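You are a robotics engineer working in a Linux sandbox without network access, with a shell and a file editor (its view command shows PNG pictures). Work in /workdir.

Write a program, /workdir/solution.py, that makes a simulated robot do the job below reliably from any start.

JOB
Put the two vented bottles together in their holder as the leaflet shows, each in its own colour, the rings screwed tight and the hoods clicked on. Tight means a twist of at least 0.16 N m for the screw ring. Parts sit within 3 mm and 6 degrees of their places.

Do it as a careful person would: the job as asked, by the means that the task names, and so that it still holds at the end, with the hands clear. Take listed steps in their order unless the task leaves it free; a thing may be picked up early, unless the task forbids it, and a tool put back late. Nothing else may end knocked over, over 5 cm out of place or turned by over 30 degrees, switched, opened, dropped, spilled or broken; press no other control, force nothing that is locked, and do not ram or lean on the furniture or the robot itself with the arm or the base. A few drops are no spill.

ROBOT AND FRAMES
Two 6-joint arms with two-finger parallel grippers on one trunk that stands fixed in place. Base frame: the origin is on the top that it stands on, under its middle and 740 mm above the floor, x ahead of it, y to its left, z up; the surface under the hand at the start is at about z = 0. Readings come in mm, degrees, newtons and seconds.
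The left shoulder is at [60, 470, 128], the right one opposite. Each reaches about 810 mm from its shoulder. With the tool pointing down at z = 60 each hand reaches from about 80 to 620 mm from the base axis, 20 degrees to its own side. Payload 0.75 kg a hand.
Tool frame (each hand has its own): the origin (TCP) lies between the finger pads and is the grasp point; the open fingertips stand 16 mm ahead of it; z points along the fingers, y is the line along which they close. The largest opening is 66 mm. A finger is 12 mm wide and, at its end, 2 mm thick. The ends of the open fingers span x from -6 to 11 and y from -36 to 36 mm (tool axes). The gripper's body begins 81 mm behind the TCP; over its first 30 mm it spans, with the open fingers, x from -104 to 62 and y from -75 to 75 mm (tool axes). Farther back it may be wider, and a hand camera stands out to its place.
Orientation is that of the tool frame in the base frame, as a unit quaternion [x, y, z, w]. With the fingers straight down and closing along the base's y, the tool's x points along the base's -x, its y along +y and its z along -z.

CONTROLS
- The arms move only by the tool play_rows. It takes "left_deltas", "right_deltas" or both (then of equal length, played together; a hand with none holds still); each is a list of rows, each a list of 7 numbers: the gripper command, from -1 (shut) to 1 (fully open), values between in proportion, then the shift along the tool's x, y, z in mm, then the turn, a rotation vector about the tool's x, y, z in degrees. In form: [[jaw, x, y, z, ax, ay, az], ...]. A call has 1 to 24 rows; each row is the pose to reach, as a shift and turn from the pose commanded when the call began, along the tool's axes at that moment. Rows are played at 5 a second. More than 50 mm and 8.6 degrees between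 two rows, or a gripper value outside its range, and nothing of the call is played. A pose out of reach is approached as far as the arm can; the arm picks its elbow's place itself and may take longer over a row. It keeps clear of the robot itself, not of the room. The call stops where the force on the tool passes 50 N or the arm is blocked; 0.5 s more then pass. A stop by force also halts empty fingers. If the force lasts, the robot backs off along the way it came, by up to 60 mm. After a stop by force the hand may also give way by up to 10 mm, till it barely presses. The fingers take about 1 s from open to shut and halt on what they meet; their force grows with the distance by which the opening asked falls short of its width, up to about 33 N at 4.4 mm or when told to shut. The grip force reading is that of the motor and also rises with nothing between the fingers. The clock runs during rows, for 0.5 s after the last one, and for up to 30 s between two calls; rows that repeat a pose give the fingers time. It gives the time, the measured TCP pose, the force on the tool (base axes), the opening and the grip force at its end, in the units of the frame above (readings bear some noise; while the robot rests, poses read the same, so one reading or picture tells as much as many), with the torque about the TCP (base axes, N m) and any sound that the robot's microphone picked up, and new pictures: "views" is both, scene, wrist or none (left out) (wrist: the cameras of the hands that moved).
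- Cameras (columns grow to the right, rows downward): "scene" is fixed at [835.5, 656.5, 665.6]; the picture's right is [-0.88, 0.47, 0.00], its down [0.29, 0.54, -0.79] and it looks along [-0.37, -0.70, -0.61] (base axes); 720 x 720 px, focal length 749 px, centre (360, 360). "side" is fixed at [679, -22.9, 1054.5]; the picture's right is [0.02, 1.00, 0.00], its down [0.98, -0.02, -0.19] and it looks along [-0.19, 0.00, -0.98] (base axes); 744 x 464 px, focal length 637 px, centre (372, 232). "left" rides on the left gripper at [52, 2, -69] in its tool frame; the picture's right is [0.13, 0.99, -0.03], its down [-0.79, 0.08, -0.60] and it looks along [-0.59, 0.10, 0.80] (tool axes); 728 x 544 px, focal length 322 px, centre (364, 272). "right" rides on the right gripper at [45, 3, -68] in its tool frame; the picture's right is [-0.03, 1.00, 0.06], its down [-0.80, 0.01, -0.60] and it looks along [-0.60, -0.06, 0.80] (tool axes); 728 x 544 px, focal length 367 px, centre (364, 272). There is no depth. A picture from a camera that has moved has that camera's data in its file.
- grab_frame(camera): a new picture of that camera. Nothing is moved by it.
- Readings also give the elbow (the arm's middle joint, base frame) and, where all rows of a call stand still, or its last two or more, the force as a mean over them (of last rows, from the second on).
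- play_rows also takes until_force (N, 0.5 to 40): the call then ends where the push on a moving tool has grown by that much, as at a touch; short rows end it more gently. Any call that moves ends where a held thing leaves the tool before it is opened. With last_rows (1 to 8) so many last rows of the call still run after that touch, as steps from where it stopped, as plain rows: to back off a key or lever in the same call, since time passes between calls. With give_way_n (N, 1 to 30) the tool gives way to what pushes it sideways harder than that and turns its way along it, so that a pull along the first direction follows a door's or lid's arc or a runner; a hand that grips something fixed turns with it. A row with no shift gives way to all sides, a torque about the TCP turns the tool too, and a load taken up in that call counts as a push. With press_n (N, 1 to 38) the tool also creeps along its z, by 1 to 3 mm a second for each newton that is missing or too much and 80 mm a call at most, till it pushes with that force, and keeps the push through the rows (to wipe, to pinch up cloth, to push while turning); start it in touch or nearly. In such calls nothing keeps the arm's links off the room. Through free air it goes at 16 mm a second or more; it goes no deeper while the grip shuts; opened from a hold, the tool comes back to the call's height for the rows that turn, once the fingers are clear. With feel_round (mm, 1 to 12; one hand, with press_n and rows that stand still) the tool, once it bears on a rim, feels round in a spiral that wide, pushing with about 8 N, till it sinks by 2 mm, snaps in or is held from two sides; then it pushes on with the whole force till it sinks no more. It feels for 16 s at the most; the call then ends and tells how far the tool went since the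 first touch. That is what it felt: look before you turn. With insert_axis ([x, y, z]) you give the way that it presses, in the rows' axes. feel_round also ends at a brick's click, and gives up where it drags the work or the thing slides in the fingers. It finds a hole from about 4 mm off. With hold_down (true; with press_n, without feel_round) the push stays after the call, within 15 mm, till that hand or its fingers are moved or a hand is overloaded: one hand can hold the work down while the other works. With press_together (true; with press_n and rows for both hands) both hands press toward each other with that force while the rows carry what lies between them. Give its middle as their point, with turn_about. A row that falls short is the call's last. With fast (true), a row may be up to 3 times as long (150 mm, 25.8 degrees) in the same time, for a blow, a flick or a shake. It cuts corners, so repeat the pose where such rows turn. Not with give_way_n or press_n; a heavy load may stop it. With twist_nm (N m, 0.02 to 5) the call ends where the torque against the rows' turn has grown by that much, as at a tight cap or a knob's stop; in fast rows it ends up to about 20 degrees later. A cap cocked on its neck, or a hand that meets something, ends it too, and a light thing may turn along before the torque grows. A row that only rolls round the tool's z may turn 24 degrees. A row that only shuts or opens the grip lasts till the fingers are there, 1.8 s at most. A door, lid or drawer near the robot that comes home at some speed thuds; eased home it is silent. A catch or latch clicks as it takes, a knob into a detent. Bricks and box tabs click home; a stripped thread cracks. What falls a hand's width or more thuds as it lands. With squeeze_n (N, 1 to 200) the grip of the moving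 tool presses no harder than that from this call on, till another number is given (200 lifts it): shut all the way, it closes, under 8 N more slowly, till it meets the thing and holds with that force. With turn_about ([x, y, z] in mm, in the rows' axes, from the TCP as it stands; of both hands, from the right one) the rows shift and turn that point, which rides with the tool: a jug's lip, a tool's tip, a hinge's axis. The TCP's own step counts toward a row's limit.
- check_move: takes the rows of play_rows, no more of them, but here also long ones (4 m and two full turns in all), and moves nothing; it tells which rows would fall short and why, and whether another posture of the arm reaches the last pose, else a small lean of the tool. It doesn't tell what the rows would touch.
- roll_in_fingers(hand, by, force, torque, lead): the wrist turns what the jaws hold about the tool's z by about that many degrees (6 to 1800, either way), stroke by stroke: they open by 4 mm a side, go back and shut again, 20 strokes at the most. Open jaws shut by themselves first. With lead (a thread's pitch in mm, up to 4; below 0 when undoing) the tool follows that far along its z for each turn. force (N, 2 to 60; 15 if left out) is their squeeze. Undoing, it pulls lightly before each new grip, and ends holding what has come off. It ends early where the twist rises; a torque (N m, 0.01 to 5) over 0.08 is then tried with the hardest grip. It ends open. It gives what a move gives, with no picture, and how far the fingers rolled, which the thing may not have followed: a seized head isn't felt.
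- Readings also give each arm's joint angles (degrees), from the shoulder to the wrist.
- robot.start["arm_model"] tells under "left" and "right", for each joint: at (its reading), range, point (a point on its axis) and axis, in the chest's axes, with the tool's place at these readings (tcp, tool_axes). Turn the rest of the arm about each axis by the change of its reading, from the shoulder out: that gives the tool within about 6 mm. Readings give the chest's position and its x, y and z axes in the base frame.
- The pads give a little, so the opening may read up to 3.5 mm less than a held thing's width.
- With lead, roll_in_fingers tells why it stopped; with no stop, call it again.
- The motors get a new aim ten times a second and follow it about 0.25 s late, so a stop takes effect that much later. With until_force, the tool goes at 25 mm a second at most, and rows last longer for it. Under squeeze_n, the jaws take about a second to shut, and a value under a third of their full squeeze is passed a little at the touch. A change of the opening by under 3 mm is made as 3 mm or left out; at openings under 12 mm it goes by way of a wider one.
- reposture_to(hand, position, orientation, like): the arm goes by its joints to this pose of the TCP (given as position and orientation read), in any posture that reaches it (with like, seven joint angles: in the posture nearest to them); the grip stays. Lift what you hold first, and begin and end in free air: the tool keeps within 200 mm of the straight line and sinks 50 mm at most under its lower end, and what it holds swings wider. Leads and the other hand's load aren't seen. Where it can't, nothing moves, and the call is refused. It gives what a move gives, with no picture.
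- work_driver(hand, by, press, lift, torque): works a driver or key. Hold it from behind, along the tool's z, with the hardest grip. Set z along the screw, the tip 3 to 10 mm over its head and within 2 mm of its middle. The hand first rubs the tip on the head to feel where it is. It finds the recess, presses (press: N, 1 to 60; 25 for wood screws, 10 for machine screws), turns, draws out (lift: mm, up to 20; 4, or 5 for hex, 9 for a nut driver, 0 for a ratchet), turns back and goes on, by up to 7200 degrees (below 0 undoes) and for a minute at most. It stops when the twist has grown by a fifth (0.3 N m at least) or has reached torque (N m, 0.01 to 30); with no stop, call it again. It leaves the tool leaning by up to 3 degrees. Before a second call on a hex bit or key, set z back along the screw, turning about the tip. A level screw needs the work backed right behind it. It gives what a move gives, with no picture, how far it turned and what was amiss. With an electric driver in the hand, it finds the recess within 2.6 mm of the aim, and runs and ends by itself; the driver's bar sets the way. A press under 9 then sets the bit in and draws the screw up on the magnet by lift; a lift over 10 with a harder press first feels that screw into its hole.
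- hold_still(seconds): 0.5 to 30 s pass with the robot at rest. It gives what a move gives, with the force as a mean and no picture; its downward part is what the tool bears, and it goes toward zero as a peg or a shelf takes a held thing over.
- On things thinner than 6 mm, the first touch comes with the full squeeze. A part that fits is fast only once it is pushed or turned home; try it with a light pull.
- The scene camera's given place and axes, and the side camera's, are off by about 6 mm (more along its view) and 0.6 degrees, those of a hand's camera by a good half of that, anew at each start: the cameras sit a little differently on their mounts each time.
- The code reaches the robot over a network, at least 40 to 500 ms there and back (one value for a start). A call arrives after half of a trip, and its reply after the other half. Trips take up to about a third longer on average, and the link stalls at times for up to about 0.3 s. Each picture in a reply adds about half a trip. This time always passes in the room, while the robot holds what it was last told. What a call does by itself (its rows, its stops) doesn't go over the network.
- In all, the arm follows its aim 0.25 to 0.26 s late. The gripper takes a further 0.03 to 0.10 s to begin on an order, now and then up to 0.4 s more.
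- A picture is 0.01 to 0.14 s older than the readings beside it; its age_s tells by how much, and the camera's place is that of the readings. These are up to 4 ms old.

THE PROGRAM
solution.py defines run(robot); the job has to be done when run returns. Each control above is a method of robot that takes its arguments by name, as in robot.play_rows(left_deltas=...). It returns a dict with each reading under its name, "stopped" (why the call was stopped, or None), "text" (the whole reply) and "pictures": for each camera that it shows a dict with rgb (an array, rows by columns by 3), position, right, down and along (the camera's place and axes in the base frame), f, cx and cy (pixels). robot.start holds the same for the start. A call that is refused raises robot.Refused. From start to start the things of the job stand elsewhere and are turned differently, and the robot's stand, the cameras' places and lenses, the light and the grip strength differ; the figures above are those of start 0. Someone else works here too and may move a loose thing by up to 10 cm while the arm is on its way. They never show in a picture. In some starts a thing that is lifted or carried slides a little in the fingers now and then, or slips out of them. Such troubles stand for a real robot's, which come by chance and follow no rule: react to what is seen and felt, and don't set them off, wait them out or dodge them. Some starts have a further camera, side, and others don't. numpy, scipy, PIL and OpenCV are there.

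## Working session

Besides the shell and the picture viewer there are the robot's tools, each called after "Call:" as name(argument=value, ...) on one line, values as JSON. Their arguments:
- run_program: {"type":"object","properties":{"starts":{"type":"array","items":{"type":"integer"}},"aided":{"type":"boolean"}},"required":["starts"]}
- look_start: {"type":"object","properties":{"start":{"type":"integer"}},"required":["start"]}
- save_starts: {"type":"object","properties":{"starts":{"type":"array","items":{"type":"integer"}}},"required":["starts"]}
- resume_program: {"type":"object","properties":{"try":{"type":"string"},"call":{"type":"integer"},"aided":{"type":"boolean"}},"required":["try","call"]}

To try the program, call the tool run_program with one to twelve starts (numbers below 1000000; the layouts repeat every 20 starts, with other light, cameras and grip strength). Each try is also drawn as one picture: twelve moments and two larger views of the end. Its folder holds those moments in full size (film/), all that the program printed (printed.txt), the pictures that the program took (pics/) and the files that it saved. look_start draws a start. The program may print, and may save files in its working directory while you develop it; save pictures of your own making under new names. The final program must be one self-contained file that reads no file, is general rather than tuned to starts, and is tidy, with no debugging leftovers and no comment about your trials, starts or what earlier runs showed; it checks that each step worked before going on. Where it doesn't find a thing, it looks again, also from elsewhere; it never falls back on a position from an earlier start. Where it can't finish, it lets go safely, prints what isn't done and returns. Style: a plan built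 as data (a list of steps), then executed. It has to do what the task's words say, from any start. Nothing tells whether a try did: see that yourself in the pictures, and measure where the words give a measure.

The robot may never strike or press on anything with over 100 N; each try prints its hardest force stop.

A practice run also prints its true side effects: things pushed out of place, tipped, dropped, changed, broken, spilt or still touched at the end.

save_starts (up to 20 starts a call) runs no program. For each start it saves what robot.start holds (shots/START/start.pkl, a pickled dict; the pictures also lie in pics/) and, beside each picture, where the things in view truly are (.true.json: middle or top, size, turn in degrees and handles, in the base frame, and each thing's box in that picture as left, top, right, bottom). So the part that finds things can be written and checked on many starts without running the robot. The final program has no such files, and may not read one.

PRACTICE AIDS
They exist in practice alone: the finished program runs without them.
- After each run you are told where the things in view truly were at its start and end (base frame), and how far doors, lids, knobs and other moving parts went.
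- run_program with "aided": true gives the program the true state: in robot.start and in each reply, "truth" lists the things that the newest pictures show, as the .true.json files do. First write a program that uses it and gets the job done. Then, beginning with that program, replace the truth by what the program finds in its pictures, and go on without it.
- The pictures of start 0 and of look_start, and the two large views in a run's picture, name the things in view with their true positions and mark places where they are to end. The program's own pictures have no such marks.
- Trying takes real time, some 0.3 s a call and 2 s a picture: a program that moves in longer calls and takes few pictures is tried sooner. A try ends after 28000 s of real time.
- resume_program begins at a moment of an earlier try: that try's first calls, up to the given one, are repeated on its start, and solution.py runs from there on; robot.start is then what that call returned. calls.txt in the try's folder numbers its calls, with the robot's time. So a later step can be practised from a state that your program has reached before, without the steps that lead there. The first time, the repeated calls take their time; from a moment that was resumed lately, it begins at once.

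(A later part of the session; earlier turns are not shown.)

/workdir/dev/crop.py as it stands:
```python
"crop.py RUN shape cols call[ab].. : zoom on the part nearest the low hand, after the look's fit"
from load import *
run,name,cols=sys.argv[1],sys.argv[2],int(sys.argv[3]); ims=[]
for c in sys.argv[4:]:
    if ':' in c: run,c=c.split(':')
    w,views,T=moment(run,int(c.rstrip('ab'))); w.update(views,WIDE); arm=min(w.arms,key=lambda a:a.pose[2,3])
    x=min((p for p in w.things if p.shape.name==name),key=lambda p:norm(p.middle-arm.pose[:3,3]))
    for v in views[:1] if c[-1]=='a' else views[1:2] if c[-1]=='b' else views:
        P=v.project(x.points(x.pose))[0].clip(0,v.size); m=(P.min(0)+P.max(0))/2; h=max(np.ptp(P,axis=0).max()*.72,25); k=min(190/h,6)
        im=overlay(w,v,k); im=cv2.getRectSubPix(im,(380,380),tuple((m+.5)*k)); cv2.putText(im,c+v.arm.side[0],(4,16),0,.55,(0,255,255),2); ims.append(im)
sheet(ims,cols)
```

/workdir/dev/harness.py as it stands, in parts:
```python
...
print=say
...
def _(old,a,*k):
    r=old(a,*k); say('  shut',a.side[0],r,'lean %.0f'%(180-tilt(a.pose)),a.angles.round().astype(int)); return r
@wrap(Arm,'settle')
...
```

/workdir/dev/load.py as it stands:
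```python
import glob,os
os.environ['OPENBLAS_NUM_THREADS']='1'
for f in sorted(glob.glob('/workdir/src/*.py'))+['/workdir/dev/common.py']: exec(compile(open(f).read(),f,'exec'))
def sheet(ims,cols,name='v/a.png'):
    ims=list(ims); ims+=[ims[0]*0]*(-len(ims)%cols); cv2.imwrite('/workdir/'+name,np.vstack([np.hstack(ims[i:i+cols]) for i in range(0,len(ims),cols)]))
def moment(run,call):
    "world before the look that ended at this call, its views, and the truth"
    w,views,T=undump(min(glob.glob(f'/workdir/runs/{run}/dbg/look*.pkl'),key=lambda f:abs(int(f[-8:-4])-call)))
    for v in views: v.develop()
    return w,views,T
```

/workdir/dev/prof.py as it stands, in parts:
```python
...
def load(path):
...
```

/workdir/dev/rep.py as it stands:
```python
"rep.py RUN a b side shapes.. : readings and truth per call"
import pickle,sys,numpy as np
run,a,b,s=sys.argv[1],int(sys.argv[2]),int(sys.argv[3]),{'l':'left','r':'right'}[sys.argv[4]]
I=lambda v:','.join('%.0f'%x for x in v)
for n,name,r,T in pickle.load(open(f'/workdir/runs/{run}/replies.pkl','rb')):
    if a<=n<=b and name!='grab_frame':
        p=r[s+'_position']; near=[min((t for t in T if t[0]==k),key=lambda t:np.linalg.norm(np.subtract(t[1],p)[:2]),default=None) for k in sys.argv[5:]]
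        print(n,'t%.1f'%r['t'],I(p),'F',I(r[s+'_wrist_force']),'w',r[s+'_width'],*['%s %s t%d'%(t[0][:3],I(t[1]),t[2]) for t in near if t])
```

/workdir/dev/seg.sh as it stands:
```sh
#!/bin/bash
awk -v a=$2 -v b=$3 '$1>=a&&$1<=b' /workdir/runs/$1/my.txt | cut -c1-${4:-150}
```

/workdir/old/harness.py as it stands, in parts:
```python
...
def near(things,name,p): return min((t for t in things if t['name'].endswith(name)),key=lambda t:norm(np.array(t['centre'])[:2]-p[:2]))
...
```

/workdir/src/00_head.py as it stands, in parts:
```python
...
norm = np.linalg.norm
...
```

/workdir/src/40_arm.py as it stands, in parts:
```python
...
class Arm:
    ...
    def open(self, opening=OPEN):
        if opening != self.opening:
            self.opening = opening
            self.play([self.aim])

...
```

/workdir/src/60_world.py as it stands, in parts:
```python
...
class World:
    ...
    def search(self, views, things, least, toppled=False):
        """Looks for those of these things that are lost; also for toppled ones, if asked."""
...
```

```bash
cd /workdir && python3 dev/rep.py 025_start66 612 642 r hood bottle
```

```text
612 t1033.6 400,-328,253 F 6,3,3 w 65.9 hoo 373,-77,122 t0 bot 373,-77,48 t0
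613 t1034.7 400,-328,253 F 6,3,2 w 65.9 hoo 373,-77,122 t0 bot 373,-77,48 t0
614 t1037.6 400,-328,253 F 6,4,2 w 65.9 hoo 373,-77,122 t0 bot 373,-77,48 t0
615 t1039.2 400,-328,253 F 6,4,4 w 65.9 hoo 373,-77,122 t0 bot 373,-77,48 t0
616 t1043.7 400,-328,253 F 6,3,3 w 65.9 hoo 373,-77,122 t0 bot 373,-77,48 t0
617 t1049.2 400,-328,253 F 6,4,3 w 65.9 hoo 373,-77,122 t0 bot 373,-77,48 t0
619 t1051.5 400,-328,253 F 5,3,3 w 65.9 hoo 373,-77,122 t0 bot 373,-77,48 t0
621 t1053.8 400,-328,253 F 7,3,2 w 65.9 hoo 373,-77,122 t0 bot 373,-77,48 t0
622 t1054.9 400,-328,253 F 6,4,3 w 65.9 hoo 373,-77,122 t0 bot 373,-77,48 t0
623 t1056.0 400,-328,253 F 6,3,3 w 65.9 hoo 373,-77,122 t0 bot 373,-77,48 t0
624 t1057.1 400,-328,253 F 6,3,2 w 65.9 hoo 373,-77,122 t0 bot 373,-77,48 t0
625 t1058.4 400,-328,253 F 6,3,3 w 65.9 hoo 373,-77,122 t0 bot 373,-77,48 t0
626 t1059.9 400,-328,253 F 6,3,3 w 65.9 hoo 373,-77,122 t0 bot 373,-77,48 t0
627 t1062.6 400,-328,253 F 6,4,2 w 65.9 hoo 388,-91,122 t0 bot 388,-91,48 t0
628 t1063.5 400,-328,253 F 6,4,1 w 65.9 hoo 388,-91,122 t0 bot 388,-91,48 t0
629 t1064.5 400,-328,253 F 6,3,2 w 65.9 hoo 388,-91,122 t0 bot 388,-91,48 t0
630 t1067.3 400,-328,253 F 7,4,2 w 65.9 hoo 388,-91,122 t0 bot 388,-91,48 t0
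631 t1072.6 400,-328,253 F 6,2,3 w 65.9 hoo 388,-91,122 t0 bot 388,-91,48 t0
638 t1081.5 400,-328,253 F 6,4,3 w 65.9 hoo 388,-91,122 t0 bot 388,-91,48 t0
639 t1085.8 400,-328,253 F 6,3,2 w 65.9 hoo 388,-91,122 t0 bot 388,-91,48 t0
641 t1090.2 400,-328,253 F 5,3,2 w 65.9 hoo 388,-91,122 t0 bot 388,-91,48 t0
642 t1093.7 400,-328,253 F 6,3,3 w 65.9 hoo 388,-91,122 t0 bot 388,-91,48 t0
```

```bash
cd /workdir && python3 dev/rep.py 025_start66 621 632 l hood bottle holder; echo; dev/seg.sh 025_start67 560 603 150 | grep -v trial; python3 dev/rep.py 025_start67 560 592 l bottle holder
```

```text
621 t1053.8 378,32,72 F 1,1,1 w 65.9 hoo 376,35,122 t0 bot 376,35,48 t0 hol 374,-21,7 t0
622 t1054.9 380,33,72 F -0,1,-1 w 65.9 hoo 376,35,122 t0 bot 376,35,48 t0 hol 374,-21,7 t0
623 t1056.0 380,33,72 F -1,2,-2 w 65.9 hoo 376,35,122 t0 bot 376,35,48 t0 hol 374,-21,7 t0
624 t1057.1 378,34,72 F -4,5,-2 w 65.9 hoo 376,35,122 t0 bot 376,35,48 t0 hol 374,-21,7 t0
625 t1058.4 379,33,72 F -2,2,-1 w 65.9 hoo 376,35,122 t0 bot 376,35,48 t0 hol 374,-21,7 t0
626 t1059.9 379,33,73 F -3,4,-1 w 49.3 hoo 375,35,123 t0 bot 376,35,49 t0 hol 374,-21,7 t0
627 t1062.6 409,8,75 F -14,16,1 w 49.3 hoo 407,0,125 t11 bot 405,13,52 t11 hol 396,-36,7 t0
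628 t1063.5 409,8,75 F 3,-3,2 w 49.3 hoo 408,0,125 t11 bot 405,13,52 t11 hol 396,-36,7 t0
629 t1064.5 409,8,76 F -6,7,-2 w 65.9 hoo 407,0,125 t10 bot 405,13,52 t10 hol 396,-36,7 t0
630 t1067.3 408,17,138 F -1,0,-3 w 65.9 hoo 407,0,125 t10 bot 405,13,52 t10 hol 396,-36,7 t0
631 t1072.6 401,329,252 F 6,-3,3 w 65.9 hoo 407,0,125 t10 bot 405,13,52 t10 hol 396,-36,7 t0

560   look l hoo 0.5/0.69 [-7.0,1.8,2.4 t0/0] rin 0.3/0.94 [-7.0,1.4,0.9 t2/0] hoo 0.5/0.74 [-6.3,0.2,1.8 t2/0]
566   settle 4 -0.2,-0.7,0.3 -> 0.8,-1.4,0.9,-0.5,-0.1
571    # play_rows ['heard: snap'] None
571   twist [10:6] [18:15] [26:25] [34:35]
575 == slide the holder back t=953 wall=1865
578   look l hoo 0.6/0.68 [-6.3,1.3,3.2 t1/0] rin 0.3/0.87 [-6.6,1.9,0.9 t2/0] bot 1.0/1.00 [-6.8,1.3,1.7 t1/0]
580   look l rin 0.3/0.94 [-6.2,1.8,0.9 t1/0] hoo 0.6/0.53 [-5.9,1.2,3.0 t2/0] bot 1.0/0.99 [-6.4,1.3,1.7 t1/0]
581   settle 0 0.2,-0.2,0.3 -> 0.2,-0.2,0.3,0.1,-0.2
582   shut l 49.2 lean 10 [-56 -46  61  -4  63  31]
589   look l tra 0.9/0.86 [-7.1,0.5,3.4 t0/0] lea 0.5/0.91 [-7.3,-0.5,3.3 t0/0] tra 0.6/0.94 [-6.5,-0.7,3.9 t0/0]
589 == check the bottles with the hands clear t=982 wall=1919
591   look l tra 0.9/0.88 [-7.2,0.5,3.4 t0/0] hoo 1.0/0.26 [-6.6,33.6,-0.7 t1/17] rin 0.4/0.33 [-10.3,25.9,-1.0 t1/17]
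593   look l tra 0.9/0.89 [-7.2,0.5,3.4 t0/0] hoo 1.0/0.27 [-6.1,33.8,-1.0 t2/17] rin 0.4/0.34 [-9.6,26.0,-1.0 t1/17]
596   look l hoo 0.5/0.10 [-6.2,34.0,-1.0 t2/17] rin 0.3/0.05 [-9.6,26.2,-1.0 t1/17] bot 1.0/0.00 [-7.6,12.0,-3.2 t2/17]
599   look l hoo 0.5/0.16 [-6.2,33.7,-1.0 t2/17] rin 0.3/0.02 [-9.7,26.1,-1.0 t1/17] bot 1.0/0.00 [-7.7,12.0,-3.2 t2/17]
602   look l hoo 0.5/0.06 [-6.4,33.9,-1.0 t2/17] rin 0.2/0.01 [-9.7,26.3,-1.0 t1/17] bot 1.0/0.00 [-7.7,12.2,-3.2 t2/17]
602   look l hoo 1.9/0.18 [-14.4,20.8,5.3 t4/17] rin 1.5/0.08 [-9.9,26.5,-1.0 t1/17] hoo 1.0/0.88 [-6.5,-0.5,1.8 t1/0]
602 Trouble: the orange hood does not sit in its place
602 == fit the left hood t=1010 wall=1956
561 t932.7 356,24,189 F 1,-1,1 w 14.1 bot 360,30,51 t0 hol 365,-26,11 t0
562 t934.4 357,19,165 F 1,0,2 w 14.1 bot 360,30,51 t0 hol 365,-26,11 t0
563 t935.4 358,19,165 F 1,-3,0 w 14.1 bot 360,30,51 t0 hol 365,-26,11 t0
564 t936.5 356,20,165 F -1,3,-3 w 14.1 bot 360,30,51 t0 hol 365,-26,11 t0
565 t937.5 356,20,165 F -4,4,-3 w 14.1 bot 360,30,51 t0 hol 365,-26,11 t0
566 t938.5 358,18,166 F 4,-5,1 w 14.1 bot 360,30,51 t0 hol 365,-26,11 t0
567 t940.0 358,17,164 F 4,-7,6 w 14.1 bot 360,30,51 t0 hol 365,-26,11 t0
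568 t941.6 356,20,164 F -3,5,6 w 14.1 bot 360,30,51 t1 hol 365,-26,11 t0
569 t943.3 356,20,164 F -0,0,15 w 14.1 bot 359,30,51 t1 hol 365,-26,11 t0
570 t944.9 355,21,163 F 4,-6,25 w 14.1 bot 359,30,51 t1 hol 365,-26,11 t0
571 t946.6 354,21,162 F 8,-11,35 w 14.1 bot 359,31,51 t2 hol 365,-26,11 t0
572 t947.8 355,21,164 F 1,-4,2 w 14.1 bot 359,30,51 t2 hol 365,-26,11 t0
573 t948.9 354,22,163 F -1,0,-1 w 20.1 bot 360,29,51 t0 hol 365,-26,11 t0
574 t951.5 348,30,228 F -1,1,-3 w 20.1 bot 360,29,51 t0 hol 365,-26,11 t0
575 t953.0 348,30,229 F -1,1,-4 w 65.7 bot 360,29,51 t0 hol 365,-26,11 t0
576 t957.8 401,330,250 F 5,-3,1 w 65.7 bot 360,29,51 t0 hol 365,-26,11 t0
577 t963.5 355,28,142 F 0,0,3 w 65.7 bot 360,29,51 t0 hol 365,-26,11 t0
579 t965.3 356,21,105 F 1,0,2 w 65.7 bot 360,29,51 t0 hol 365,-26,11 t0
581 t967.5 356,16,78 F 1,-1,2 w 65.7 bot 360,29,51 t0 hol 365,-26,11 t0
582 t969.0 356,16,76 F 2,-2,4 w 49.2 bot 359,30,51 t0 hol 365,-26,11 t0
583 t971.6 384,-11,79 F -12,15,4 w 48.6 bot 386,7,56 t18 hol 383,-37,11 t0
584 t972.5 384,-11,79 F 0,-0,3 w 48.8 bot 386,7,56 t18 hol 383,-37,11 t0
585 t973.5 383,-11,79 F 0,0,-1 w 65.7 bot 386,7,56 t17 hol 383,-37,11 t0
586 t976.1 383,-0,141 F 0,-1,-4 w 65.7 bot 386,7,56 t17 hol 383,-37,11 t0
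587 t981.6 400,330,250 F 6,-3,3 w 65.7 bot 386,7,56 t17 hol 383,-37,11 t0
```

```bash
cd /workdir && dev/seg.sh 025_start65 620 690 150 | grep -v 'trial\|settle'; cat > dev/walks.py <<'E'
"walks.py RUNNO: each slide by a bottle: angle between way and closing axis, tilt of the bottle after"
import pickle,sys,glob,numpy as np
from scipy.spatial.transform import Rotation as R
for d in sorted(sum((glob.glob(f'/workdir/runs/{k}_start*') for k in sys.argv[1:]),[])):
    try: P={n:(r,T) for n,name,r,T in pickle.load(open(d+'/replies.pkl','rb'))}
    except Exception: continue
    back=False; out=[]
    for l in open(d+'/my.txt'):
        if ' == ' in l: back='back' in l
        if back and '  shut' in l:
            n=int(l.split()[0]); s={'l':'left','r':'right'}[l.split()[2]]; a,b=(np.array(P[k][0][s+'_position']) for k in (n,n+1)); y=R.from_quat(P[n][0][s+'_orientation']).as_matrix()[:,1]; w=(b-a)[:2]
            tl=lambda k:min((t for t in P[k][1] if t[0]=='bottle'),key=lambda t:np.linalg.norm((t[1]-b)[:2]))[2]
            out.append('%.0fmm ang%.0f t%d>%d'%(np.linalg.norm(w),np.degrees(np.arccos(abs(w@y[:2])/np.linalg.norm(w))),tl(n+1),tl(n+4)))
    if out: print(d[-11:],' | '.join(out))
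E
python3 dev/walks.py 020 024 025
```

```text
623    # play_rows ['heard: snap'] None
623   twist [10:8] [18:18] [26:23]
627 == slide the holder back t=1139 wall=2024
630   look l hoo 0.6/0.54 [7.2,3.1,3.2 t2/0] rin 0.4/0.88 [6.7,3.8,1.5 t1/0] bot 1.0/1.00 [6.7,3.9,1.8 t0/0]
632   look l rin 0.4/0.96 [6.2,3.7,1.4 t0/0] hoo 0.7/0.65 [6.7,2.8,2.9 t2/0] bot 1.0/0.97 [6.1,3.9,1.8 t0/0]
637   shut l 48.8 lean 30 [-40 -49  70 -32  53  62]
644   look r tra 0.5/0.85 [4.5,1.3,3.5 t0/0] lea 0.5/0.97 [5.5,1.5,1.7 t0/0] tra 0.8/0.91 [5.0,2.8,3.2 t0/0]
644 == slide the holder back t=1172 wall=2092
646   look r hoo 0.6/0.55 [6.2,0.1,1.6 t1/0] rin 0.3/0.90 [6.0,0.3,0.3 t1/0] bot 1.0/0.97 [6.1,0.9,0.8 t1/0]
648   look r rin 0.3/0.92 [6.1,0.5,0.4 t0/0] hoo 0.7/0.51 [6.4,0.2,1.5 t2/0] bot 1.0/0.95 [6.3,1.0,0.8 t1/0]
650   shut r 49.2 lean 10 [ 44 -42  53   3  72 -29]
657   look r tra 0.5/0.84 [4.5,1.3,3.5 t0/0] lea 0.5/0.97 [5.5,1.5,1.7 t0/0] tra 0.8/0.92 [5.0,2.8,3.2 t0/0]
657 == slide the holder back t=1197 wall=2143
659   look l hoo 0.7/0.58 [7.4,-0.5,2.3 t1/0] rin 0.4/0.82 [7.0,0.3,0.6 t1/0] bot 1.0/0.98 [7.0,1.0,1.3 t1/0]
661   look l rin 0.6/0.94 [6.5,1.3,0.7 t1/0] hoo 0.7/0.75 [6.9,0.5,2.3 t1/0] bot 1.0/1.00 [6.4,2.1,1.4 t1/0]
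664   shut l 49.5 lean 40 [-40 -42  60 -34  40  47]
671   look r tra 0.5/0.88 [4.5,1.3,3.5 t0/0] lea 0.5/0.97 [5.6,1.5,1.7 t0/0] tra 0.8/0.92 [5.0,2.8,3.2 t0/0]
671 == check the bottles with the hands clear t=1226 wall=2206
673   look r tra 0.5/0.87 [4.5,1.3,3.5 t0/0] hoo 0.5/0.74 [5.9,-0.9,1.6 t2/0] rin 0.2/0.98 [5.6,0.5,0.6 t1/0]
675   look r tra 0.5/0.87 [4.5,1.3,3.5 t0/0] hoo 0.5/0.73 [5.9,-0.9,1.6 t2/0] rin 0.2/0.97 [5.7,0.4,0.6 t1/0]
678   look l lea 0.2/0.97 [5.6,1.5,1.7 t0/0] hoo 0.5/0.01 [-4.1,28.8,0.8 t1/16] rin 0.2/0.05 [-2.3,23.6,-2.3 t1/16]
681   look l hoo 0.5/0.01 [-4.1,28.8,0.8 t1/16] rin 0.3/0.05 [-2.4,23.7,-2.3 t1/16] hoo 0.5/0.90 [5.9,-0.8,1.6 t2/0]
684   look l hoo 0.5/0.31 [-3.6,26.6,0.4 t2/16] rin 0.2/0.23 [-2.4,22.7,-2.3 t2/16] lea 0.4/0.85 [5.6,1.5,1.7 t0/0]
684   look l lea 0.6/0.88 [5.6,1.5,1.7 t0/0] hoo 1.6/0.15 [-4.6,25.6,1.9 t2/16] rin 0.7/0.19 [-2.3,21.3,-2.2 t2/16]
684 Trouble: the orange hood does not sit in its place
684 == fit the left hood t=1256 wall=2243
684   MISFIT orange hood -21.5,-24.6,17.3 t67.9 1.6/0.15
688   look l hoo 0.8/0.43 [-0.5,9.3,4.3 t64/16] rin 0.6/0.00 [-2.4,21.3,-2.2 t2/16] bot 0.6/0.00 [2.7,11.1,-3.5 t2/16]
690   look l hoo 0.8/0.44 [-1.6,8.2,4.5 t63/16] rin 0.5/0.01 [-2.4,21.3,-2.2 t2/16] bot 0.4/0.03 [2.7,11.1,-3.5 t2/16]
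020_start26 40mm ang64 t1>0
020_start27 32mm ang35 t1>0
020_start28 43mm ang71 t1>0 | 36mm ang73 t0>0
020_start29 46mm ang3 t0>0 | 55mm ang34 t1>0
020_start30 39mm ang2 t2>0
020_start32 35mm ang29 t1>0 | 44mm ang40 t1>0
020_start33 41mm ang21 t0>0 | 51mm ang45 t0>0
024_start52 44mm ang25 t0>0 | 46mm ang64 t0>0
024_start54 36mm ang44 t1>0 | 58mm ang35 t1>0
024_start56 33mm ang3 t1>0
025_start62 36mm ang11 t0>0
025_start63 40mm ang77 t1>0
025_start64 40mm ang20 t0>0
025_start65 69mm ang34 t1>0 | 30mm ang13 t1>0 | 52mm ang52 t17>16
025_start66 39mm ang49 t11>10
025_start67 38mm ang50 t18>17
025_start68 40mm ang43 t0>0 | 40mm ang8 t1>0
025_start69 38mm ang19 t0>0 | 50mm ang17 t0>0
```

```bash
cd /workdir; dev/seg.sh 025_start62 385 418 140 | grep -v 'trial'; python3 dev/rep.py 025_start62 392 406 r ring; python3 dev/rep.py 025_start62 392 406 l ring | head -3; dev/seg.sh 025_start66 280 300 140 | grep -v 'trial';  python3 dev/rep.py 025_start66 286 297 r ring
```

```text
386   look r rin 0.9/0.94 [1.4,-2.8,1.4 t0/1] hol 0.1/0.48 [1.8,-1.8,4.0 t0/0]
391   look r rin 1.6/0.80 [1.5,-1.2,1.9 t1/1] tea 1.5/0.89 [0.8,-2.3,1.8 t1/0] bot 1.0/0.92 [1.7,-1.6,2.6 t1/0]
393   settle 2 0.6,0.9,-0.7 -> 0.4,0.6,-0.6,-0.5,0.4
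396   look r rin 1.2/0.83 [1.6,-1.6,1.5 t1/1] tea 1.1/0.82 [0.6,-2.7,1.8 t1/0] bot 2.0/0.95 [1.9,-1.6,2.6 t1/0]
396   settle 0 -0.4,-0.0,1.8 -> -0.4,-0.0,1.8,-0.1,0.0
401   look r tea 0.8/0.30 [1.3,-2.7,2.5 t0/1] rin 1.2/0.89 [1.3,-1.7,1.3 t2/1] bot 2.0/0.94 [1.8,-2.7,2.3 t2/1]
401   fits orange ring 1.5,0.4,5.8 t0.2 1.2/0.89
406   look r rin 2.0/0.06 [15.4,6.2,0.6 t1/5] rin 1.0/0.57 [1.3,-1.1,3.3 t2/0] bot 2.0/0.83 [1.1,-2.0,2.4 t1/0]
408   look r rin 2.0/0.07 [15.3,6.2,0.7 t1/5] rin 1.0/0.56 [1.4,-1.0,3.3 t2/0] bot 2.0/0.85 [1.0,-2.0,2.5 t1/0]
412   look l rin 1.0/0.81 [3.7,0.6,0.9 t1/5] lea 0.2/0.01 [0.1,-1.2,3.2 t0/0] bot 0.6/0.71 [1.1,-1.7,2.4 t1/0]
415   look l rin 1.0/0.77 [1.7,0.7,4.6 t2/5] rin 0.9/0.78 [1.4,-0.5,3.3 t2/0] bot 0.8/0.93 [1.1,-1.2,2.4 t1/0]
418   look l rin 1.0/0.76 [1.8,0.5,4.2 t2/5] bot 1.0/0.98 [1.0,-1.3,2.5 t1/0] rin 1.0/0.72 [1.2,-0.5,3.3 t2/0]
418   look l rin 3.0/0.09 [13.4,4.7,0.4 t1/5] lea 1.2/0.82 [0.1,-1.2,3.3 t0/0] rin 1.9/0.74 [1.0,-0.6,3.3 t2/0]
418 Trouble: the orange ring does not sit in its place
418 == fit the left ring t=876 wall=1596
418   MISFIT orange ring -8.0,12.1,3.2 t3.3 3.0/0.09
392 t822.0 396,57,159 F -1,-1,-1 w 47.8 rin 397,60,150 t2
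393 t823.3 396,59,160 F 2,4,2 w 47.8 rin 397,62,151 t1
394 t825.6 396,58,123 F 4,7,1 w 47.8 rin 397,61,114 t1
397 t829.9 398,60,114 F -5,-8,3 w 47.8 rin 399,63,105 t1
398 t831.6 397,60,114 F -3,-2,5 w 47.8 rin 398,63,105 t1
399 t833.5 398,60,113 F -1,-1,9 w 47.8 rin 399,64,105 t1
402 t836.9 398,60,114 F -1,-1,1 w 47.8 rin 399,64,105 t1
403 t838.2 398,60,114 F 1,0,0 w 65.8 rin 390,57,107 t9
404 t841.1 383,32,170 F 5,9,0 w 65.8 rin 384,54,100 t5
392 t822.0 401,330,251 F 5,-3,2 w 66.0 rin 397,60,150 t2
393 t823.3 401,330,251 F 5,-3,4 w 66.0 rin 397,62,151 t1
394 t825.6 401,330,251 F 5,-3,2 w 66.0 rin 397,61,114 t1
283   settle 4 1.8,-0.4,-1.7 -> -0.0,0.1,0.5,-0.2,0.1
286   look l tea 0.9/0.80 [-3.8,-7.0,1.0 t0/0] rin 1.4/0.66 [-3.6,-7.5,-0.4 t2/3] bot 1.8/0.89 [-3.0,-6.9,0.7 t1/0]
287   settle 1 -0.5,-0.7,-0.4 -> 0.8,-0.3,-0.4,0.1,-0.2
292   look l tea 0.8/0.30 [-3.6,-7.6,0.8 t1/4] rin 1.3/0.62 [-3.1,-7.4,-0.4 t3/3] bot 2.0/0.91 [-3.0,-7.0,1.5 t1/0]
292   fits teal ring -1.7,-0.5,4.2 t1.2 1.3/0.62
297   look l rin 2.0/0.24 [2.1,-21.7,-5.6 t2/29] tea 0.9/0.77 [-1.2,-7.8,1.1 t1/0] bot 1.8/0.86 [-2.5,-7.2,0.6 t1/0]
299   look l rin 2.0/0.24 [1.8,-21.3,-5.5 t3/29] tea 0.9/0.78 [-1.2,-7.8,1.1 t1/0] bot 1.8/0.85 [-2.7,-7.4,0.7 t1/0]
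287 t533.9 399,-331,251 F 2,1,0 w 65.9 rin 464,-296,5 t0
288 t535.7 399,-331,251 F 2,2,0 w 65.9 rin 464,-296,5 t0
289 t537.2 399,-331,251 F 2,1,0 w 65.9 rin 464,-296,5 t0
290 t538.7 399,-331,251 F 2,2,0 w 65.9 rin 464,-296,5 t0
293 t541.4 399,-331,251 F 2,1,-1 w 65.9 rin 464,-296,5 t0
294 t542.7 399,-331,251 F 2,2,0 w 65.9 rin 464,-296,5 t0
295 t545.4 399,-331,251 F 2,1,-1 w 65.9 rin 464,-296,5 t0
```

```bash
cd /workdir && python3 dev/rep.py 025_start66 286 297 l ring teat; cat > dev/cling.py <<'E'
"cling.py RUNNO..: each release of a part: how far it moved along the closing axis as the fingers opened"
import pickle,sys,glob,collections,numpy as np
from scipy.spatial.transform import Rotation as R
N=collections.Counter(); norm=np.linalg.norm
for d in sorted(sum((glob.glob(f'/workdir/runs/{k}_start*') for k in sys.argv[1:]),[])):
    try: P=[x for x in pickle.load(open(d+'/replies.pkl','rb')) if x[1]!='grab_frame']
    except Exception: continue
    for a,b,c in zip(P,P[1:],P[2:]):
        for s in('left','right'):
            if b[2][s+'_width']>a[2][s+'_width']+7 and a[2][s+'_grasp_force']>4:
                p=np.array(a[2][s+'_position']); M=R.from_quat(a[2][s+'_orientation']).as_matrix(); w=a[2][s+'_width']; f=a[2][s+'_grasp_force']
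                T=[t for t in a[3] if t[0] in (('vent',) if w<24 else ('teat',) if w<40 else ('ring','hood','bottle'))]
                if not T or w<10: continue
                t=min(T,key=lambda t:norm(t[1]-p-10*M[:,2])); near=lambda x:min((u for u in x[3] if u[0]==t[0]),key=lambda u:norm(np.subtract(u[1],t[1])),default=t)
                u,v=near(b),near(c); m=np.subtract(u[1],t[1]); key=t[0]+('T' if t[0]=='ring' and f>27 else ''); N[key]+=1
                if norm(m[:2])>2.5 or norm(np.subtract(v[1],t[1])[:2])>3.5: print(d[-11:],b[0],key,'grip %.0f'%f,'moved',(m@M).round(),'then',np.subtract(v[1],t[1]),'tilt',t[2],u[2],v[2],'lean %.0f'%np.degrees(np.arccos(-M[2,2])))
print(N)
E
python3 dev/cling.py 020 024 025
```

```text
287 t533.9 376,-74,126 F -1,2,-1 w 49.3 rin 375,-78,117 t3 tea 376,-76,117 t0
288 t535.7 376,-75,118 F -1,3,3 w 49.3 rin 375,-79,109 t3 tea 376,-76,117 t1
289 t537.2 376,-75,117 F -5,8,4 w 49.3 rin 375,-79,109 t3 tea 376,-76,117 t3
290 t538.7 376,-75,117 F -5,8,6 w 49.3 rin 375,-79,108 t3 tea 377,-75,117 t4
293 t541.4 377,-75,117 F -5,8,-2 w 49.3 rin 376,-79,109 t3 tea 375,-77,117 t0
294 t542.7 377,-76,118 F 3,-3,1 w 65.9 rin 368,-60,110 t29 tea 368,-63,124 t0
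295 t545.4 361,-51,173 F 7,-10,2 w 65.9 rin 368,-60,110 t29 tea 368,-63,124 t0
020_start21 278 teat grip 9 moved [ 1. 14. -1.] then [-1.  0.  1.] tilt 0 7 0 lean 9
020_start26 311 ringT grip 32 moved [ 1. -8. -2.] then [-1. -1.  0.] tilt 1 4 0 lean 3
020_start27 409 ringT grip 33 moved [ 1. -8. -2.] then [1. 0. 0.] tilt 0 6 0 lean 0
020_start27 490 ringT grip 32 moved [ 1. -8. -1.] then [ 1. -3. -3.] tilt 1 6 0 lean 4
020_start28 469 ringT grip 32 moved [0. 3. 1.] then [ 2.  2. -1.] tilt 1 0 0 lean 4
020_start28 544 ringT grip 32 moved [-1. -8. -2.] then [-1.  0. -2.] tilt 1 5 0 lean 4
020_start30 321 ringT grip 32 moved [ 1. -7. -1.] then [ 0.  0. -1.] tilt 1 4 0 lean 1
020_start30 349 ringT grip 33 moved [-1. -3.  1.] then [ 0. -3. -1.] tilt 2 0 0 lean 2
020_start30 492 hood grip 18 moved [-6.  1.  9.] then [ 5. -8. -5.] tilt 1 20 20 lean 31
020_start31 255 teat grip 9 moved [ 2. -2. -0.] then [-3.  0.  0.] tilt 1 0 0 lean 9
020_start31 315 ringT grip 32 moved [ 0. -3.  3.] then [-3.  0. -3.] tilt 1 0 0 lean 3
020_start31 420 bottle grip 17 moved [ 3. -0.  1.] then [-1. -3. -1.] tilt 4 0 0 lean 9
020_start32 132 bottle grip 17 moved [3. 1. 1.] then [-2. -2. -1.] tilt 2 0 0 lean 10
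020_start33 241 teat grip 10 moved [ 0. 10. -1.] then [-1. -1.  1.] tilt 0 5 0 lean 4
020_start33 414 ringT grip 30 moved [-0. -7. -1.] then [-1. -1.  0.] tilt 0 4 0 lean 4
020_start33 617 hood grip 17 moved [ 3. -0. -0.] then [-2.  2.  0.] tilt 0 0 0 lean 9
024_start42 89 bottle grip 18 moved [ 4. -1.  1.] then [-2.  3. -2.] tilt 3 0 0 lean 19
024_start42 109 bottle grip 18 moved [  9.  90. 144.] then [ -72.   73. -136.] tilt 6 0 0 lean 24
024_start43 183 vent grip 16 moved [-38. 107.  74.] then [ -14.   21. -133.] tilt 45 76 76 lean 46
024_start44 530 ringT grip 33 moved [-1. -9. -3.] then [-2. -1.  0.] tilt 1 5 0 lean 1
024_start45 76 bottle grip 18 moved [-42.  16. 144.] then [  32.   55. -137.] tilt 0 90 90 lean 8
024_start45 103 bottle grip 18 moved [-0.  9. 46.] then [  0.  38. -27.] tilt 57 106 106 lean 54
024_start45 332 teat grip 7 moved [-24. -20. 128.] then [  18. -102. -127.] tilt 0 101 114 lean 9
024_start52 167 vent grip 12 moved [  1.  12. 153.] then [   6.    5. -155.] tilt 1 72 76 lean 12
024_start52 283 teat grip 10 moved [ 3. -1. -0.] then [-1. -3.  0.] tilt 1 0 0 lean 10
024_start54 260 teat grip 8 moved [ -1. -11.  -2.] then [-1.  0.  1.] tilt 0 6 0 lean 10
024_start54 369 ringT grip 33 moved [-2. -2.  1.] then [-2. -2. -1.] tilt 1 0 0 lean 1
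024_start54 420 ring grip 22 moved [83. -8. 69.] then [ -37.  -15. -101.] tilt 14 0 0 lean 30
024_start56 181 vent grip 15 moved [-76. -87. 139.] then [  -3. -137. -118.] tilt 0 0 0 lean 12
024_start56 362 ring grip 24 moved [ 3. -1. -0.] then [-2.  2. -1.] tilt 1 0 0 lean 31
024_start56 389 ringT grip 31 moved [ 0. -7. -1.] then [ 0.  0. -1.] tilt 2 3 0 lean 4
024_start56 403 ringT grip 32 moved [-1. -3.  1.] then [-3. -1. -1.] tilt 2 0 0 lean 3
024_start56 466 ring grip 23 moved [ 3. -1. -1.] then [ 0. -3. -1.] tilt 1 0 0 lean 28
024_start56 497 ringT grip 32 moved [2. 2. 0.] then [ 2. -2.  0.] tilt 2 0 0 lean 4
024_start58 292 ring grip 23 moved [ 2. -1. -1.] then [-2.  2.  0.] tilt 1 0 0 lean 31
024_start58 333 ringT grip 33 moved [ 1. -6. -1.] then [ 0. -2. -1.] tilt 1 3 0 lean 3
024_start58 482 hood grip 13 moved [34. -7. 38.] then [-10.  12. -49.] tilt 4 0 0 lean 26
024_start58 556 hood grip 14 moved [128.  -9.  22.] then [-35. -97. -79.] tilt 1 0 0 lean 28
024_start58 593 hood grip 14 moved [5. 2. 8.] then [ 2.  9. -3.] tilt 154 180 180 lean 38
024_start58 620 hood grip 13 moved [-19.   4.  25.] then [ 8. 35. -6.] tilt 92 162 180 lean 47
024_start58 640 hood grip 13 moved [-20.  -0.  29.] then [-1. 35. -5.] tilt 92 180 180 lean 48
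024_start58 661 hood grip 13 moved [-20.  -1.  29.] then [-8. 33. -6.] tilt 94 174 180 lean 47
024_start58 682 hood grip 13 moved [-23.   3.  33.] then [-5. 42. -7.] tilt 92 169 180 lean 48
024_start58 706 hood grip 13 moved [-29. -16.  36.] then [-14.  36.  -6.] tilt 94 132 180 lean 48
024_start59 142 bottle grip 17 moved [-3.  0.  1.] then [ 2. -3. -1.] tilt 4 0 0 lean 8
024_start59 157 vent grip 15 moved [ -3.  -1. 116.] then [   5.  -22. -141.] tilt 0 2 84 lean 1
025_start60 123 bottle grip 18 moved [ 3. -1.  1.] then [-2.  2. -1.] tilt 2 0 0 lean 4
025_start60 305 ringT grip 34 moved [-2. -2.  2.] then [-2. -2. -2.] tilt 2 0 0 lean 3
025_start61 158 bottle grip 18 moved [4. 0. 4.] then [-2.  4. -4.] tilt 6 0 0 lean 7
025_start61 421 ring grip 24 moved [ 2. -1. -1.] then [ 0. -3.  0.] tilt 1 0 0 lean 29
025_start62 403 ring grip 22 moved [ 8.  5. -7.] then [-15. -10.  -5.] tilt 1 9 5 lean 30
025_start62 468 ringT grip 32 moved [-0.  9. -2.] then [ 1. -2. -1.] tilt 1 5 0 lean 3
025_start62 478 ringT grip 32 moved [2. 3. 1.] then [ 1. -3. -1.] tilt 2 0 0 lean 3
025_start65 141 bottle grip 18 moved [4. 0. 0.] then [-2.  3. -1.] tilt 4 0 0 lean 9
025_start65 453 ring grip 22 moved [ 3. -1. -0.] then [ 0. -3. -1.] tilt 1 0 0 lean 27
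025_start65 774 hood grip 16 moved [ 5. -2.  5.] then [ 17. -87. -40.] tilt 69 73 90 lean 59
025_start65 806 hood grip 16 moved [ 0.  3. -1.] then [0. 3. 1.] tilt 92 90 90 lean 20
025_start65 845 hood grip 13 moved [ 2. -2. -3.] then [-2.  3. -2.] tilt 1 0 0 lean 92
025_start66 257 teat grip 9 moved [  0. -12.  -2.] then [ 0.  1. -1.] tilt 2 6 0 lean 6
025_start66 294 ring grip 24 moved [ 18.   1. -10.] then [-8. 19.  1.] tilt 3 29 29 lean 27
025_start66 473 ringT grip 30 moved [2. 3. 1.] then [ 1. -3. -1.] tilt 2 0 0 lean 1
025_start66 672 hood grip 13 moved [ 4. -5.  0.] then [-6.  0. -2.] tilt 3 0 0 lean 26
025_start67 94 bottle grip 18 moved [ 4. -0.  1.] then [-2. -3. -2.] tilt 5 1 0 lean 20
025_start67 334 ringT grip 32 moved [ 1. -7. -2.] then [ 0.  0. -1.] tilt 1 4 0 lean 1
025_start67 349 ringT grip 33 moved [ 0. -3.  0.] then [ 0. -3.  0.] tilt 2 0 0 lean 1
025_start67 406 ring grip 23 moved [ 2. -1. -2.] then [-2. -2.  0.] tilt 1 0 0 lean 40
025_start69 287 ring grip 24 moved [ 4. -1. -2.] then [-3.  3.  0.] tilt 1 0 0 lean 27
025_start69 316 ringT grip 32 moved [-2. -3.  2.] then [-3. -2. -2.] tilt 3 0 0 lean 1
025_start69 426 ringT grip 31 moved [ 1. -6. -2.] then [-2.  1. -2.] tilt 2 3 0 lean 3
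025_start69 439 ringT grip 32 moved [-1. -6. -1.] then [-2.  1.  0.] tilt 1 3 0 lean 3
Counter({'ringT': 140, 'bottle': 92, 'ring': 62, 'teat': 60, 'hood': 59, 'vent': 54})
```

```bash
cd /workdir && cat dev/puts.py; python3 dev/puts.py 025 | cut -c1-220 | head -60
```

```text
"puts.py RUNNO..: believed miss at the end of put and after release, per shape"
import sys,glob,re,collections
D=collections.defaultdict(list)
for r in sys.argv[1:]:
  for f in sorted(glob.glob(f'/workdir/runs/{r}_start*/my.txt')):
    st=re.search(r'start(\d+)',f).group(1); state=None; step=''
    for l in open(f):
        if ' == ' in l: step=l; state=None
        if ' shut ' in l and 'fit the' in step: state=[]; lean=re.search(r'lean (\d+)',l).group(1); cross=l.split()[2]!=step.split()[4][0]
        m=re.search(r'(fits|MISFIT) \w+ (\w+) (\S+) t(\S+)',l)
        if m and state is not None:
            x,y,z=map(float,m.group(3).split(',')); state.append('%.1f/%.1f'%((x*x+y*y)**.5,z))
            if len(state)==2: D[m.group(2)].append('%s%s:%s>%s'%(st,'x'*cross,*state)); state=None
for k,v in D.items(): print(k,' '.join(v))
bottle 60:0.6/-0.2>1.5/-0.4 60:2.0/0.6>2.3/-0.7 61:0.2/0.4>1.7/-0.2 61:2.2/2.2>2.7/0.1 62x:1.5/0.6>0.9/-0.9 62x:0.2/-0.4>0.3/-0.8 63x:1.3/-0.8>1.4/-1.5 63x:1.2/0.1>1.3/-1.3 64:0.4/-0.5>0.7/-1.1 64:1.4/0.6>1.4/-0.3 65:0.5
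vent 60:1.2/-1.2>0.6/-0.3 60:0.4/-1.1>0.2/0.4 61:0.4/-1.4>0.4/-0.6 61:1.1/0.7>0.5/0.4 62:0.2/-0.3>0.5/-0.1 62:0.8/-1.3>0.9/-1.1 63:0.3/-0.9>0.3/0.1 63:0.1/-0.8>0.6/-0.1 64:0.3/-0.2>0.4/-0.3 64:1.1/0.5>0.7/-0.4 65:0.9/-0.
teat 60:1.0/-0.4>0.4/0.5 60:0.7/0.2>1.3/0.5 61:0.8/0.2>0.4/0.5 61:2.5/2.3>1.7/0.2 62:0.8/0.1>0.6/0.7 62:1.3/0.6>1.3/0.6 63:1.3/1.2>0.6/1.0 63:0.9/-0.5>0.7/0.5 64:0.2/-0.1>0.6/0.5 64:1.6/0.2>1.6/0.5 65:1.3/-0.0>0.3/0.9 65
ring 60:0.7/-0.4>1.5/-0.6 60:0.7/1.2>0.5/-0.7 61x:0.4/0.3>0.4/0.0 61x:0.3/0.0>0.3/0.1 62x:0.5/-0.7>0.1/-0.6 62:0.5/0.5>0.5/-0.4 63x:0.4/-0.9>0.2/-1.1 63x:0.9/-1.3>0.0/-1.0 64:1.2/0.9>0.4/0.6 64:0.2/0.9>0.3/1.4 65x:0.2/0.
hood 60:0.9/3.4>1.4/1.2 60:0.3/1.8>0.6/1.8 61:0.4/3.6>0.6/1.2 61:1.3/4.6>1.7/1.6 62:0.3/3.3>2.0/0.9 62:0.2/4.5>1.5/2.3 63x:1.2/1.4>0.8/1.2 63x:0.5/4.4>0.9/2.0 64x:0.9/3.7>0.3/1.8 64x:1.5/3.3>0.3/2.0 65x:0.6/4.8>0.4/1.8 6
```

```bash
cd /workdir && python3 dev/puts.py 020 024 025 | grep '^ring' | fold -w 230; cd dev; python3 crop.py 025_start66 ring 4 286 292 025_start62:396 401
```

```text
ring 21x:0.6/0.1>0.3/0.1 21x:0.5/0.3>0.3/0.1 26x:0.5/0.2>0.2/0.2 26x:0.1/0.5>0.3/0.7 27x:0.5/-0.5>0.1/-0.5 27x:0.1/-0.2>0.1/-0.4 28:0.3/1.0>1.3/-0.7 28:0.3/-0.0>0.6/-0.3 29x:0.4/0.3>0.2/0.0 29x:0.7/0.6>0.4/0.2 30:0.9/0.3>0.8/0.4 3
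0:0.9/0.7>0.7/-0.3 31:0.6/0.0>0.1/0.2 32:0.6/0.3>0.3/-0.9 32:1.3/-0.5>0.4/-0.6 33:0.8/-0.4>0.7/-0.5 33:0.4/-0.1>0.2/-0.7 44:0.4/0.8>0.3/0.7 44:0.6/0.8>1.2/0.0 52:1.0/0.5>0.4/-0.7 52:0.9/5.5>0.5/-0.1 54x:0.3/0.4>0.1/-0.1 54x:1.1/-0
.2>0.2/-0.1 56x:0.2/0.3>0.2/0.2 56x:0.5/0.0>0.1/0.1 58x:0.2/0.8>0.3/0.3 58x:0.5/-0.0>0.2/0.1 60:0.7/-0.4>1.5/-0.6 60:0.7/1.2>0.5/-0.7 61x:0.4/0.3>0.4/0.0 61x:0.3/0.0>0.3/0.1 62x:0.5/-0.7>0.1/-0.6 62:0.5/0.5>0.5/-0.4 63x:0.4/-0.9>0
.2/-1.1 63x:0.9/-1.3>0.0/-1.0 64:1.2/0.9>0.4/0.6 64:0.2/0.9>0.3/1.4 65x:0.2/0.5>0.1/0.2 65x:0.5/0.1>0.1/0.3 66:0.2/0.9>0.3/0.5 66x:0.3/0.7>0.9/-0.2 67x:1.0/-0.6>0.1/-0.5 67x:0.1/0.0>0.3/-0.3 68x:0.3/0.6>0.0/0.4 68x:0.3/0.8>0.1/0.5
 69x:0.5/1.0>0.4/0.4 69x:0.9/0.3>0.2/0.0
```

View /workdir/v/a.png

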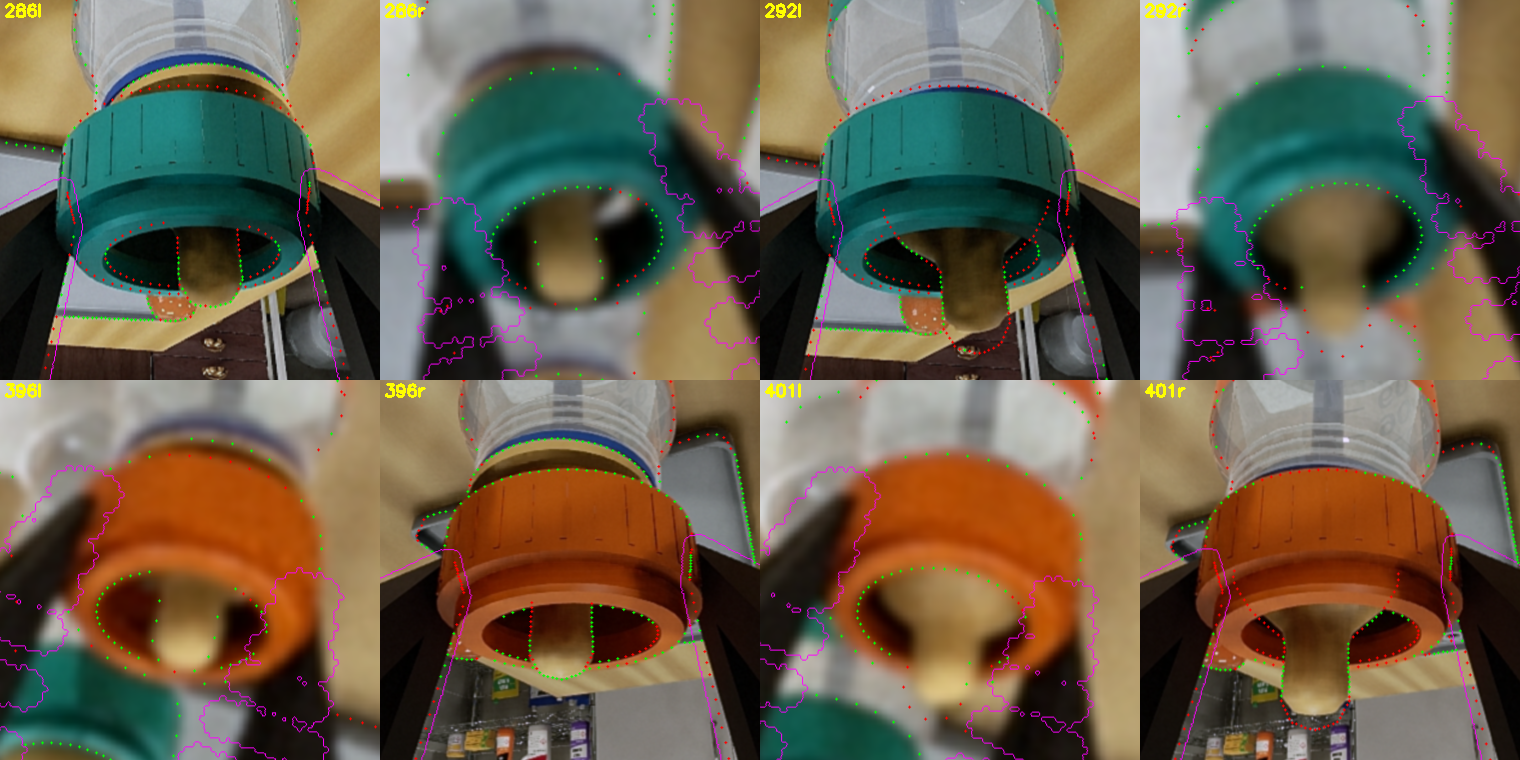

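```bash
cd /workdir && python3 dev/puts.py 020 024 025 | python3 -c "
import sys,re
for l in sys.stdin:
    k,*v=l.split(); lim=5 if k=='hood' else 2
    print(k,len(v),[x for x in v if not -2.5<float(re.search(r'/(\S+?)>',x).group(1))<lim or float(re.search(r':(\S+?)/',x).group(1))>2.5])"; dev/seg.sh 025_start67 108 122 150; dev/seg.sh 025_start69 556 580 150
```

```text
bottle 56 ['42x:2.6/0.8>0.4/-0.2', '45:1.8/-2.5>1.0/-1.2', '61:2.2/2.2>2.7/0.1']
vent 52 ['30:2.6/0.2>0.2/-0.4', '33:2.8/0.4>1.1/-1.9']
teat 48 ['44:2.9/-0.0>1.5/0.5', '54:2.9/1.8>1.3/0.8', '61:2.5/2.3>1.7/0.2']
ring 47 ['52:0.9/5.5>0.5/-0.1']
hood 48 ['27x:0.3/5.5>0.6/0.4', '30x:0.8/5.3>9.1/0.6', '52x:0.7/5.0>0.9/1.8', '52x:0.5/5.1>1.5/1.7', '54:0.4/5.3>1.4/4.5', '56:1.3/5.2>1.2/2.2', '65:2.5/-3.0>0.4/0.2']
108   look l bot 1.0/1.00 [-7.2,0.9,4.1 t0/0] tra 0.5/0.89 [-7.3,1.3,3.8 t0/0] rin 0.3/0.95 [-7.1,0.9,2.9 t0/0]
112   look l bot 1.5/0.39 [-6.7,1.1,2.6 t0/0] hol 1.3/0.82 [-6.3,0.3,4.2 t0/0] bot 1.0/0.90 [-6.3,-0.3,2.4 t0/0]
114   settle 2 -0.7,-1.1,-1.9 -> -0.5,0.3,-0.8,0.5,0.2
117   look l bot 1.6/0.60 [-6.7,0.7,2.2 t0/0] hol 1.3/0.86 [-6.4,0.8,4.2 t0/0] bot 1.4/0.91 [-6.4,0.2,2.2 t0/0]
117   settle 0 -0.3,-0.1,-0.1 -> -0.3,-0.1,-0.1,0.2,0.0
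122   look l bot 1.6/0.66 [-6.7,0.4,1.9 t1/1] hol 1.3/0.95 [-6.4,1.1,4.2 t0/0] bot 1.6/0.92 [-6.4,0.4,2.1 t1/0]
122   MISFIT orange bottle -0.0,-0.2,16.8 t1.2 1.6/0.66
122 Trouble: the orange bottle does not go in
559   look l hoo 0.4/0.84 [-0.8,0.4,3.3 t1/2] rin 0.4/0.95 [-0.2,1.1,2.8 t1/0] bot 1.3/0.98 [-0.2,0.4,2.6 t1/0]
559   fits orange hood -0.0,0.6,2.8 t1.2 0.4/0.84
563   look l hoo 0.5/0.84 [-0.7,1.7,5.4 t2/0] rin 0.4/0.98 [-0.1,0.8,2.8 t2/0] hoo 0.8/0.79 [-0.8,0.9,3.6 t2/0]
565   look l hoo 0.6/0.92 [-1.7,2.3,6.8 t4/0] rin 0.4/0.97 [-0.1,0.8,2.8 t2/0] hoo 0.8/0.81 [-0.8,0.8,3.6 t2/0]
565   MISFIT orange hood -0.3,2.5,5.3 t3.6 0.6/0.92
568   look l hoo 0.4/0.99 [-1.8,2.1,6.8 t4/0] rin 0.2/0.98 [-0.2,0.7,2.8 t2/0] lea 0.3/0.58 [-0.1,-1.0,3.0 t0/0]
571   look l hoo 0.5/0.93 [-1.5,2.0,6.4 t4/0] rin 0.2/0.98 [-0.1,0.7,2.7 t1/0] lea 0.4/0.82 [-0.1,-1.0,3.0 t0/0]
574   look l hoo 0.5/0.86 [-0.9,1.7,5.7 t5/0] rin 0.2/0.97 [0.1,0.8,2.6 t1/0] bot 1.0/0.90 [-0.1,0.3,2.5 t1/0]
574   look l hoo 1.4/0.94 [-0.2,1.2,4.7 t3/0] rin 0.7/0.98 [0.1,0.8,2.4 t1/0] lea 1.5/0.69 [-0.2,-0.9,3.0 t0/0]
574   fits orange hood -1.0,1.1,3.4 t2.7 1.4/0.94
574 == click the left hood on t=1053 wall=1899
577   look l hoo 0.5/0.91 [-0.6,1.4,5.0 t6/0] rin 0.3/0.92 [-0.2,0.9,2.5 t1/0] hoo 0.2/0.66 [-0.9,0.3,3.8 t2/0]
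579   look l hoo 0.6/0.89 [-1.0,1.6,5.4 t6/0] rin 0.3/0.93 [-0.2,0.8,2.6 t1/0] bot 0.7/1.00 [-0.4,0.3,2.5 t1/0]
```

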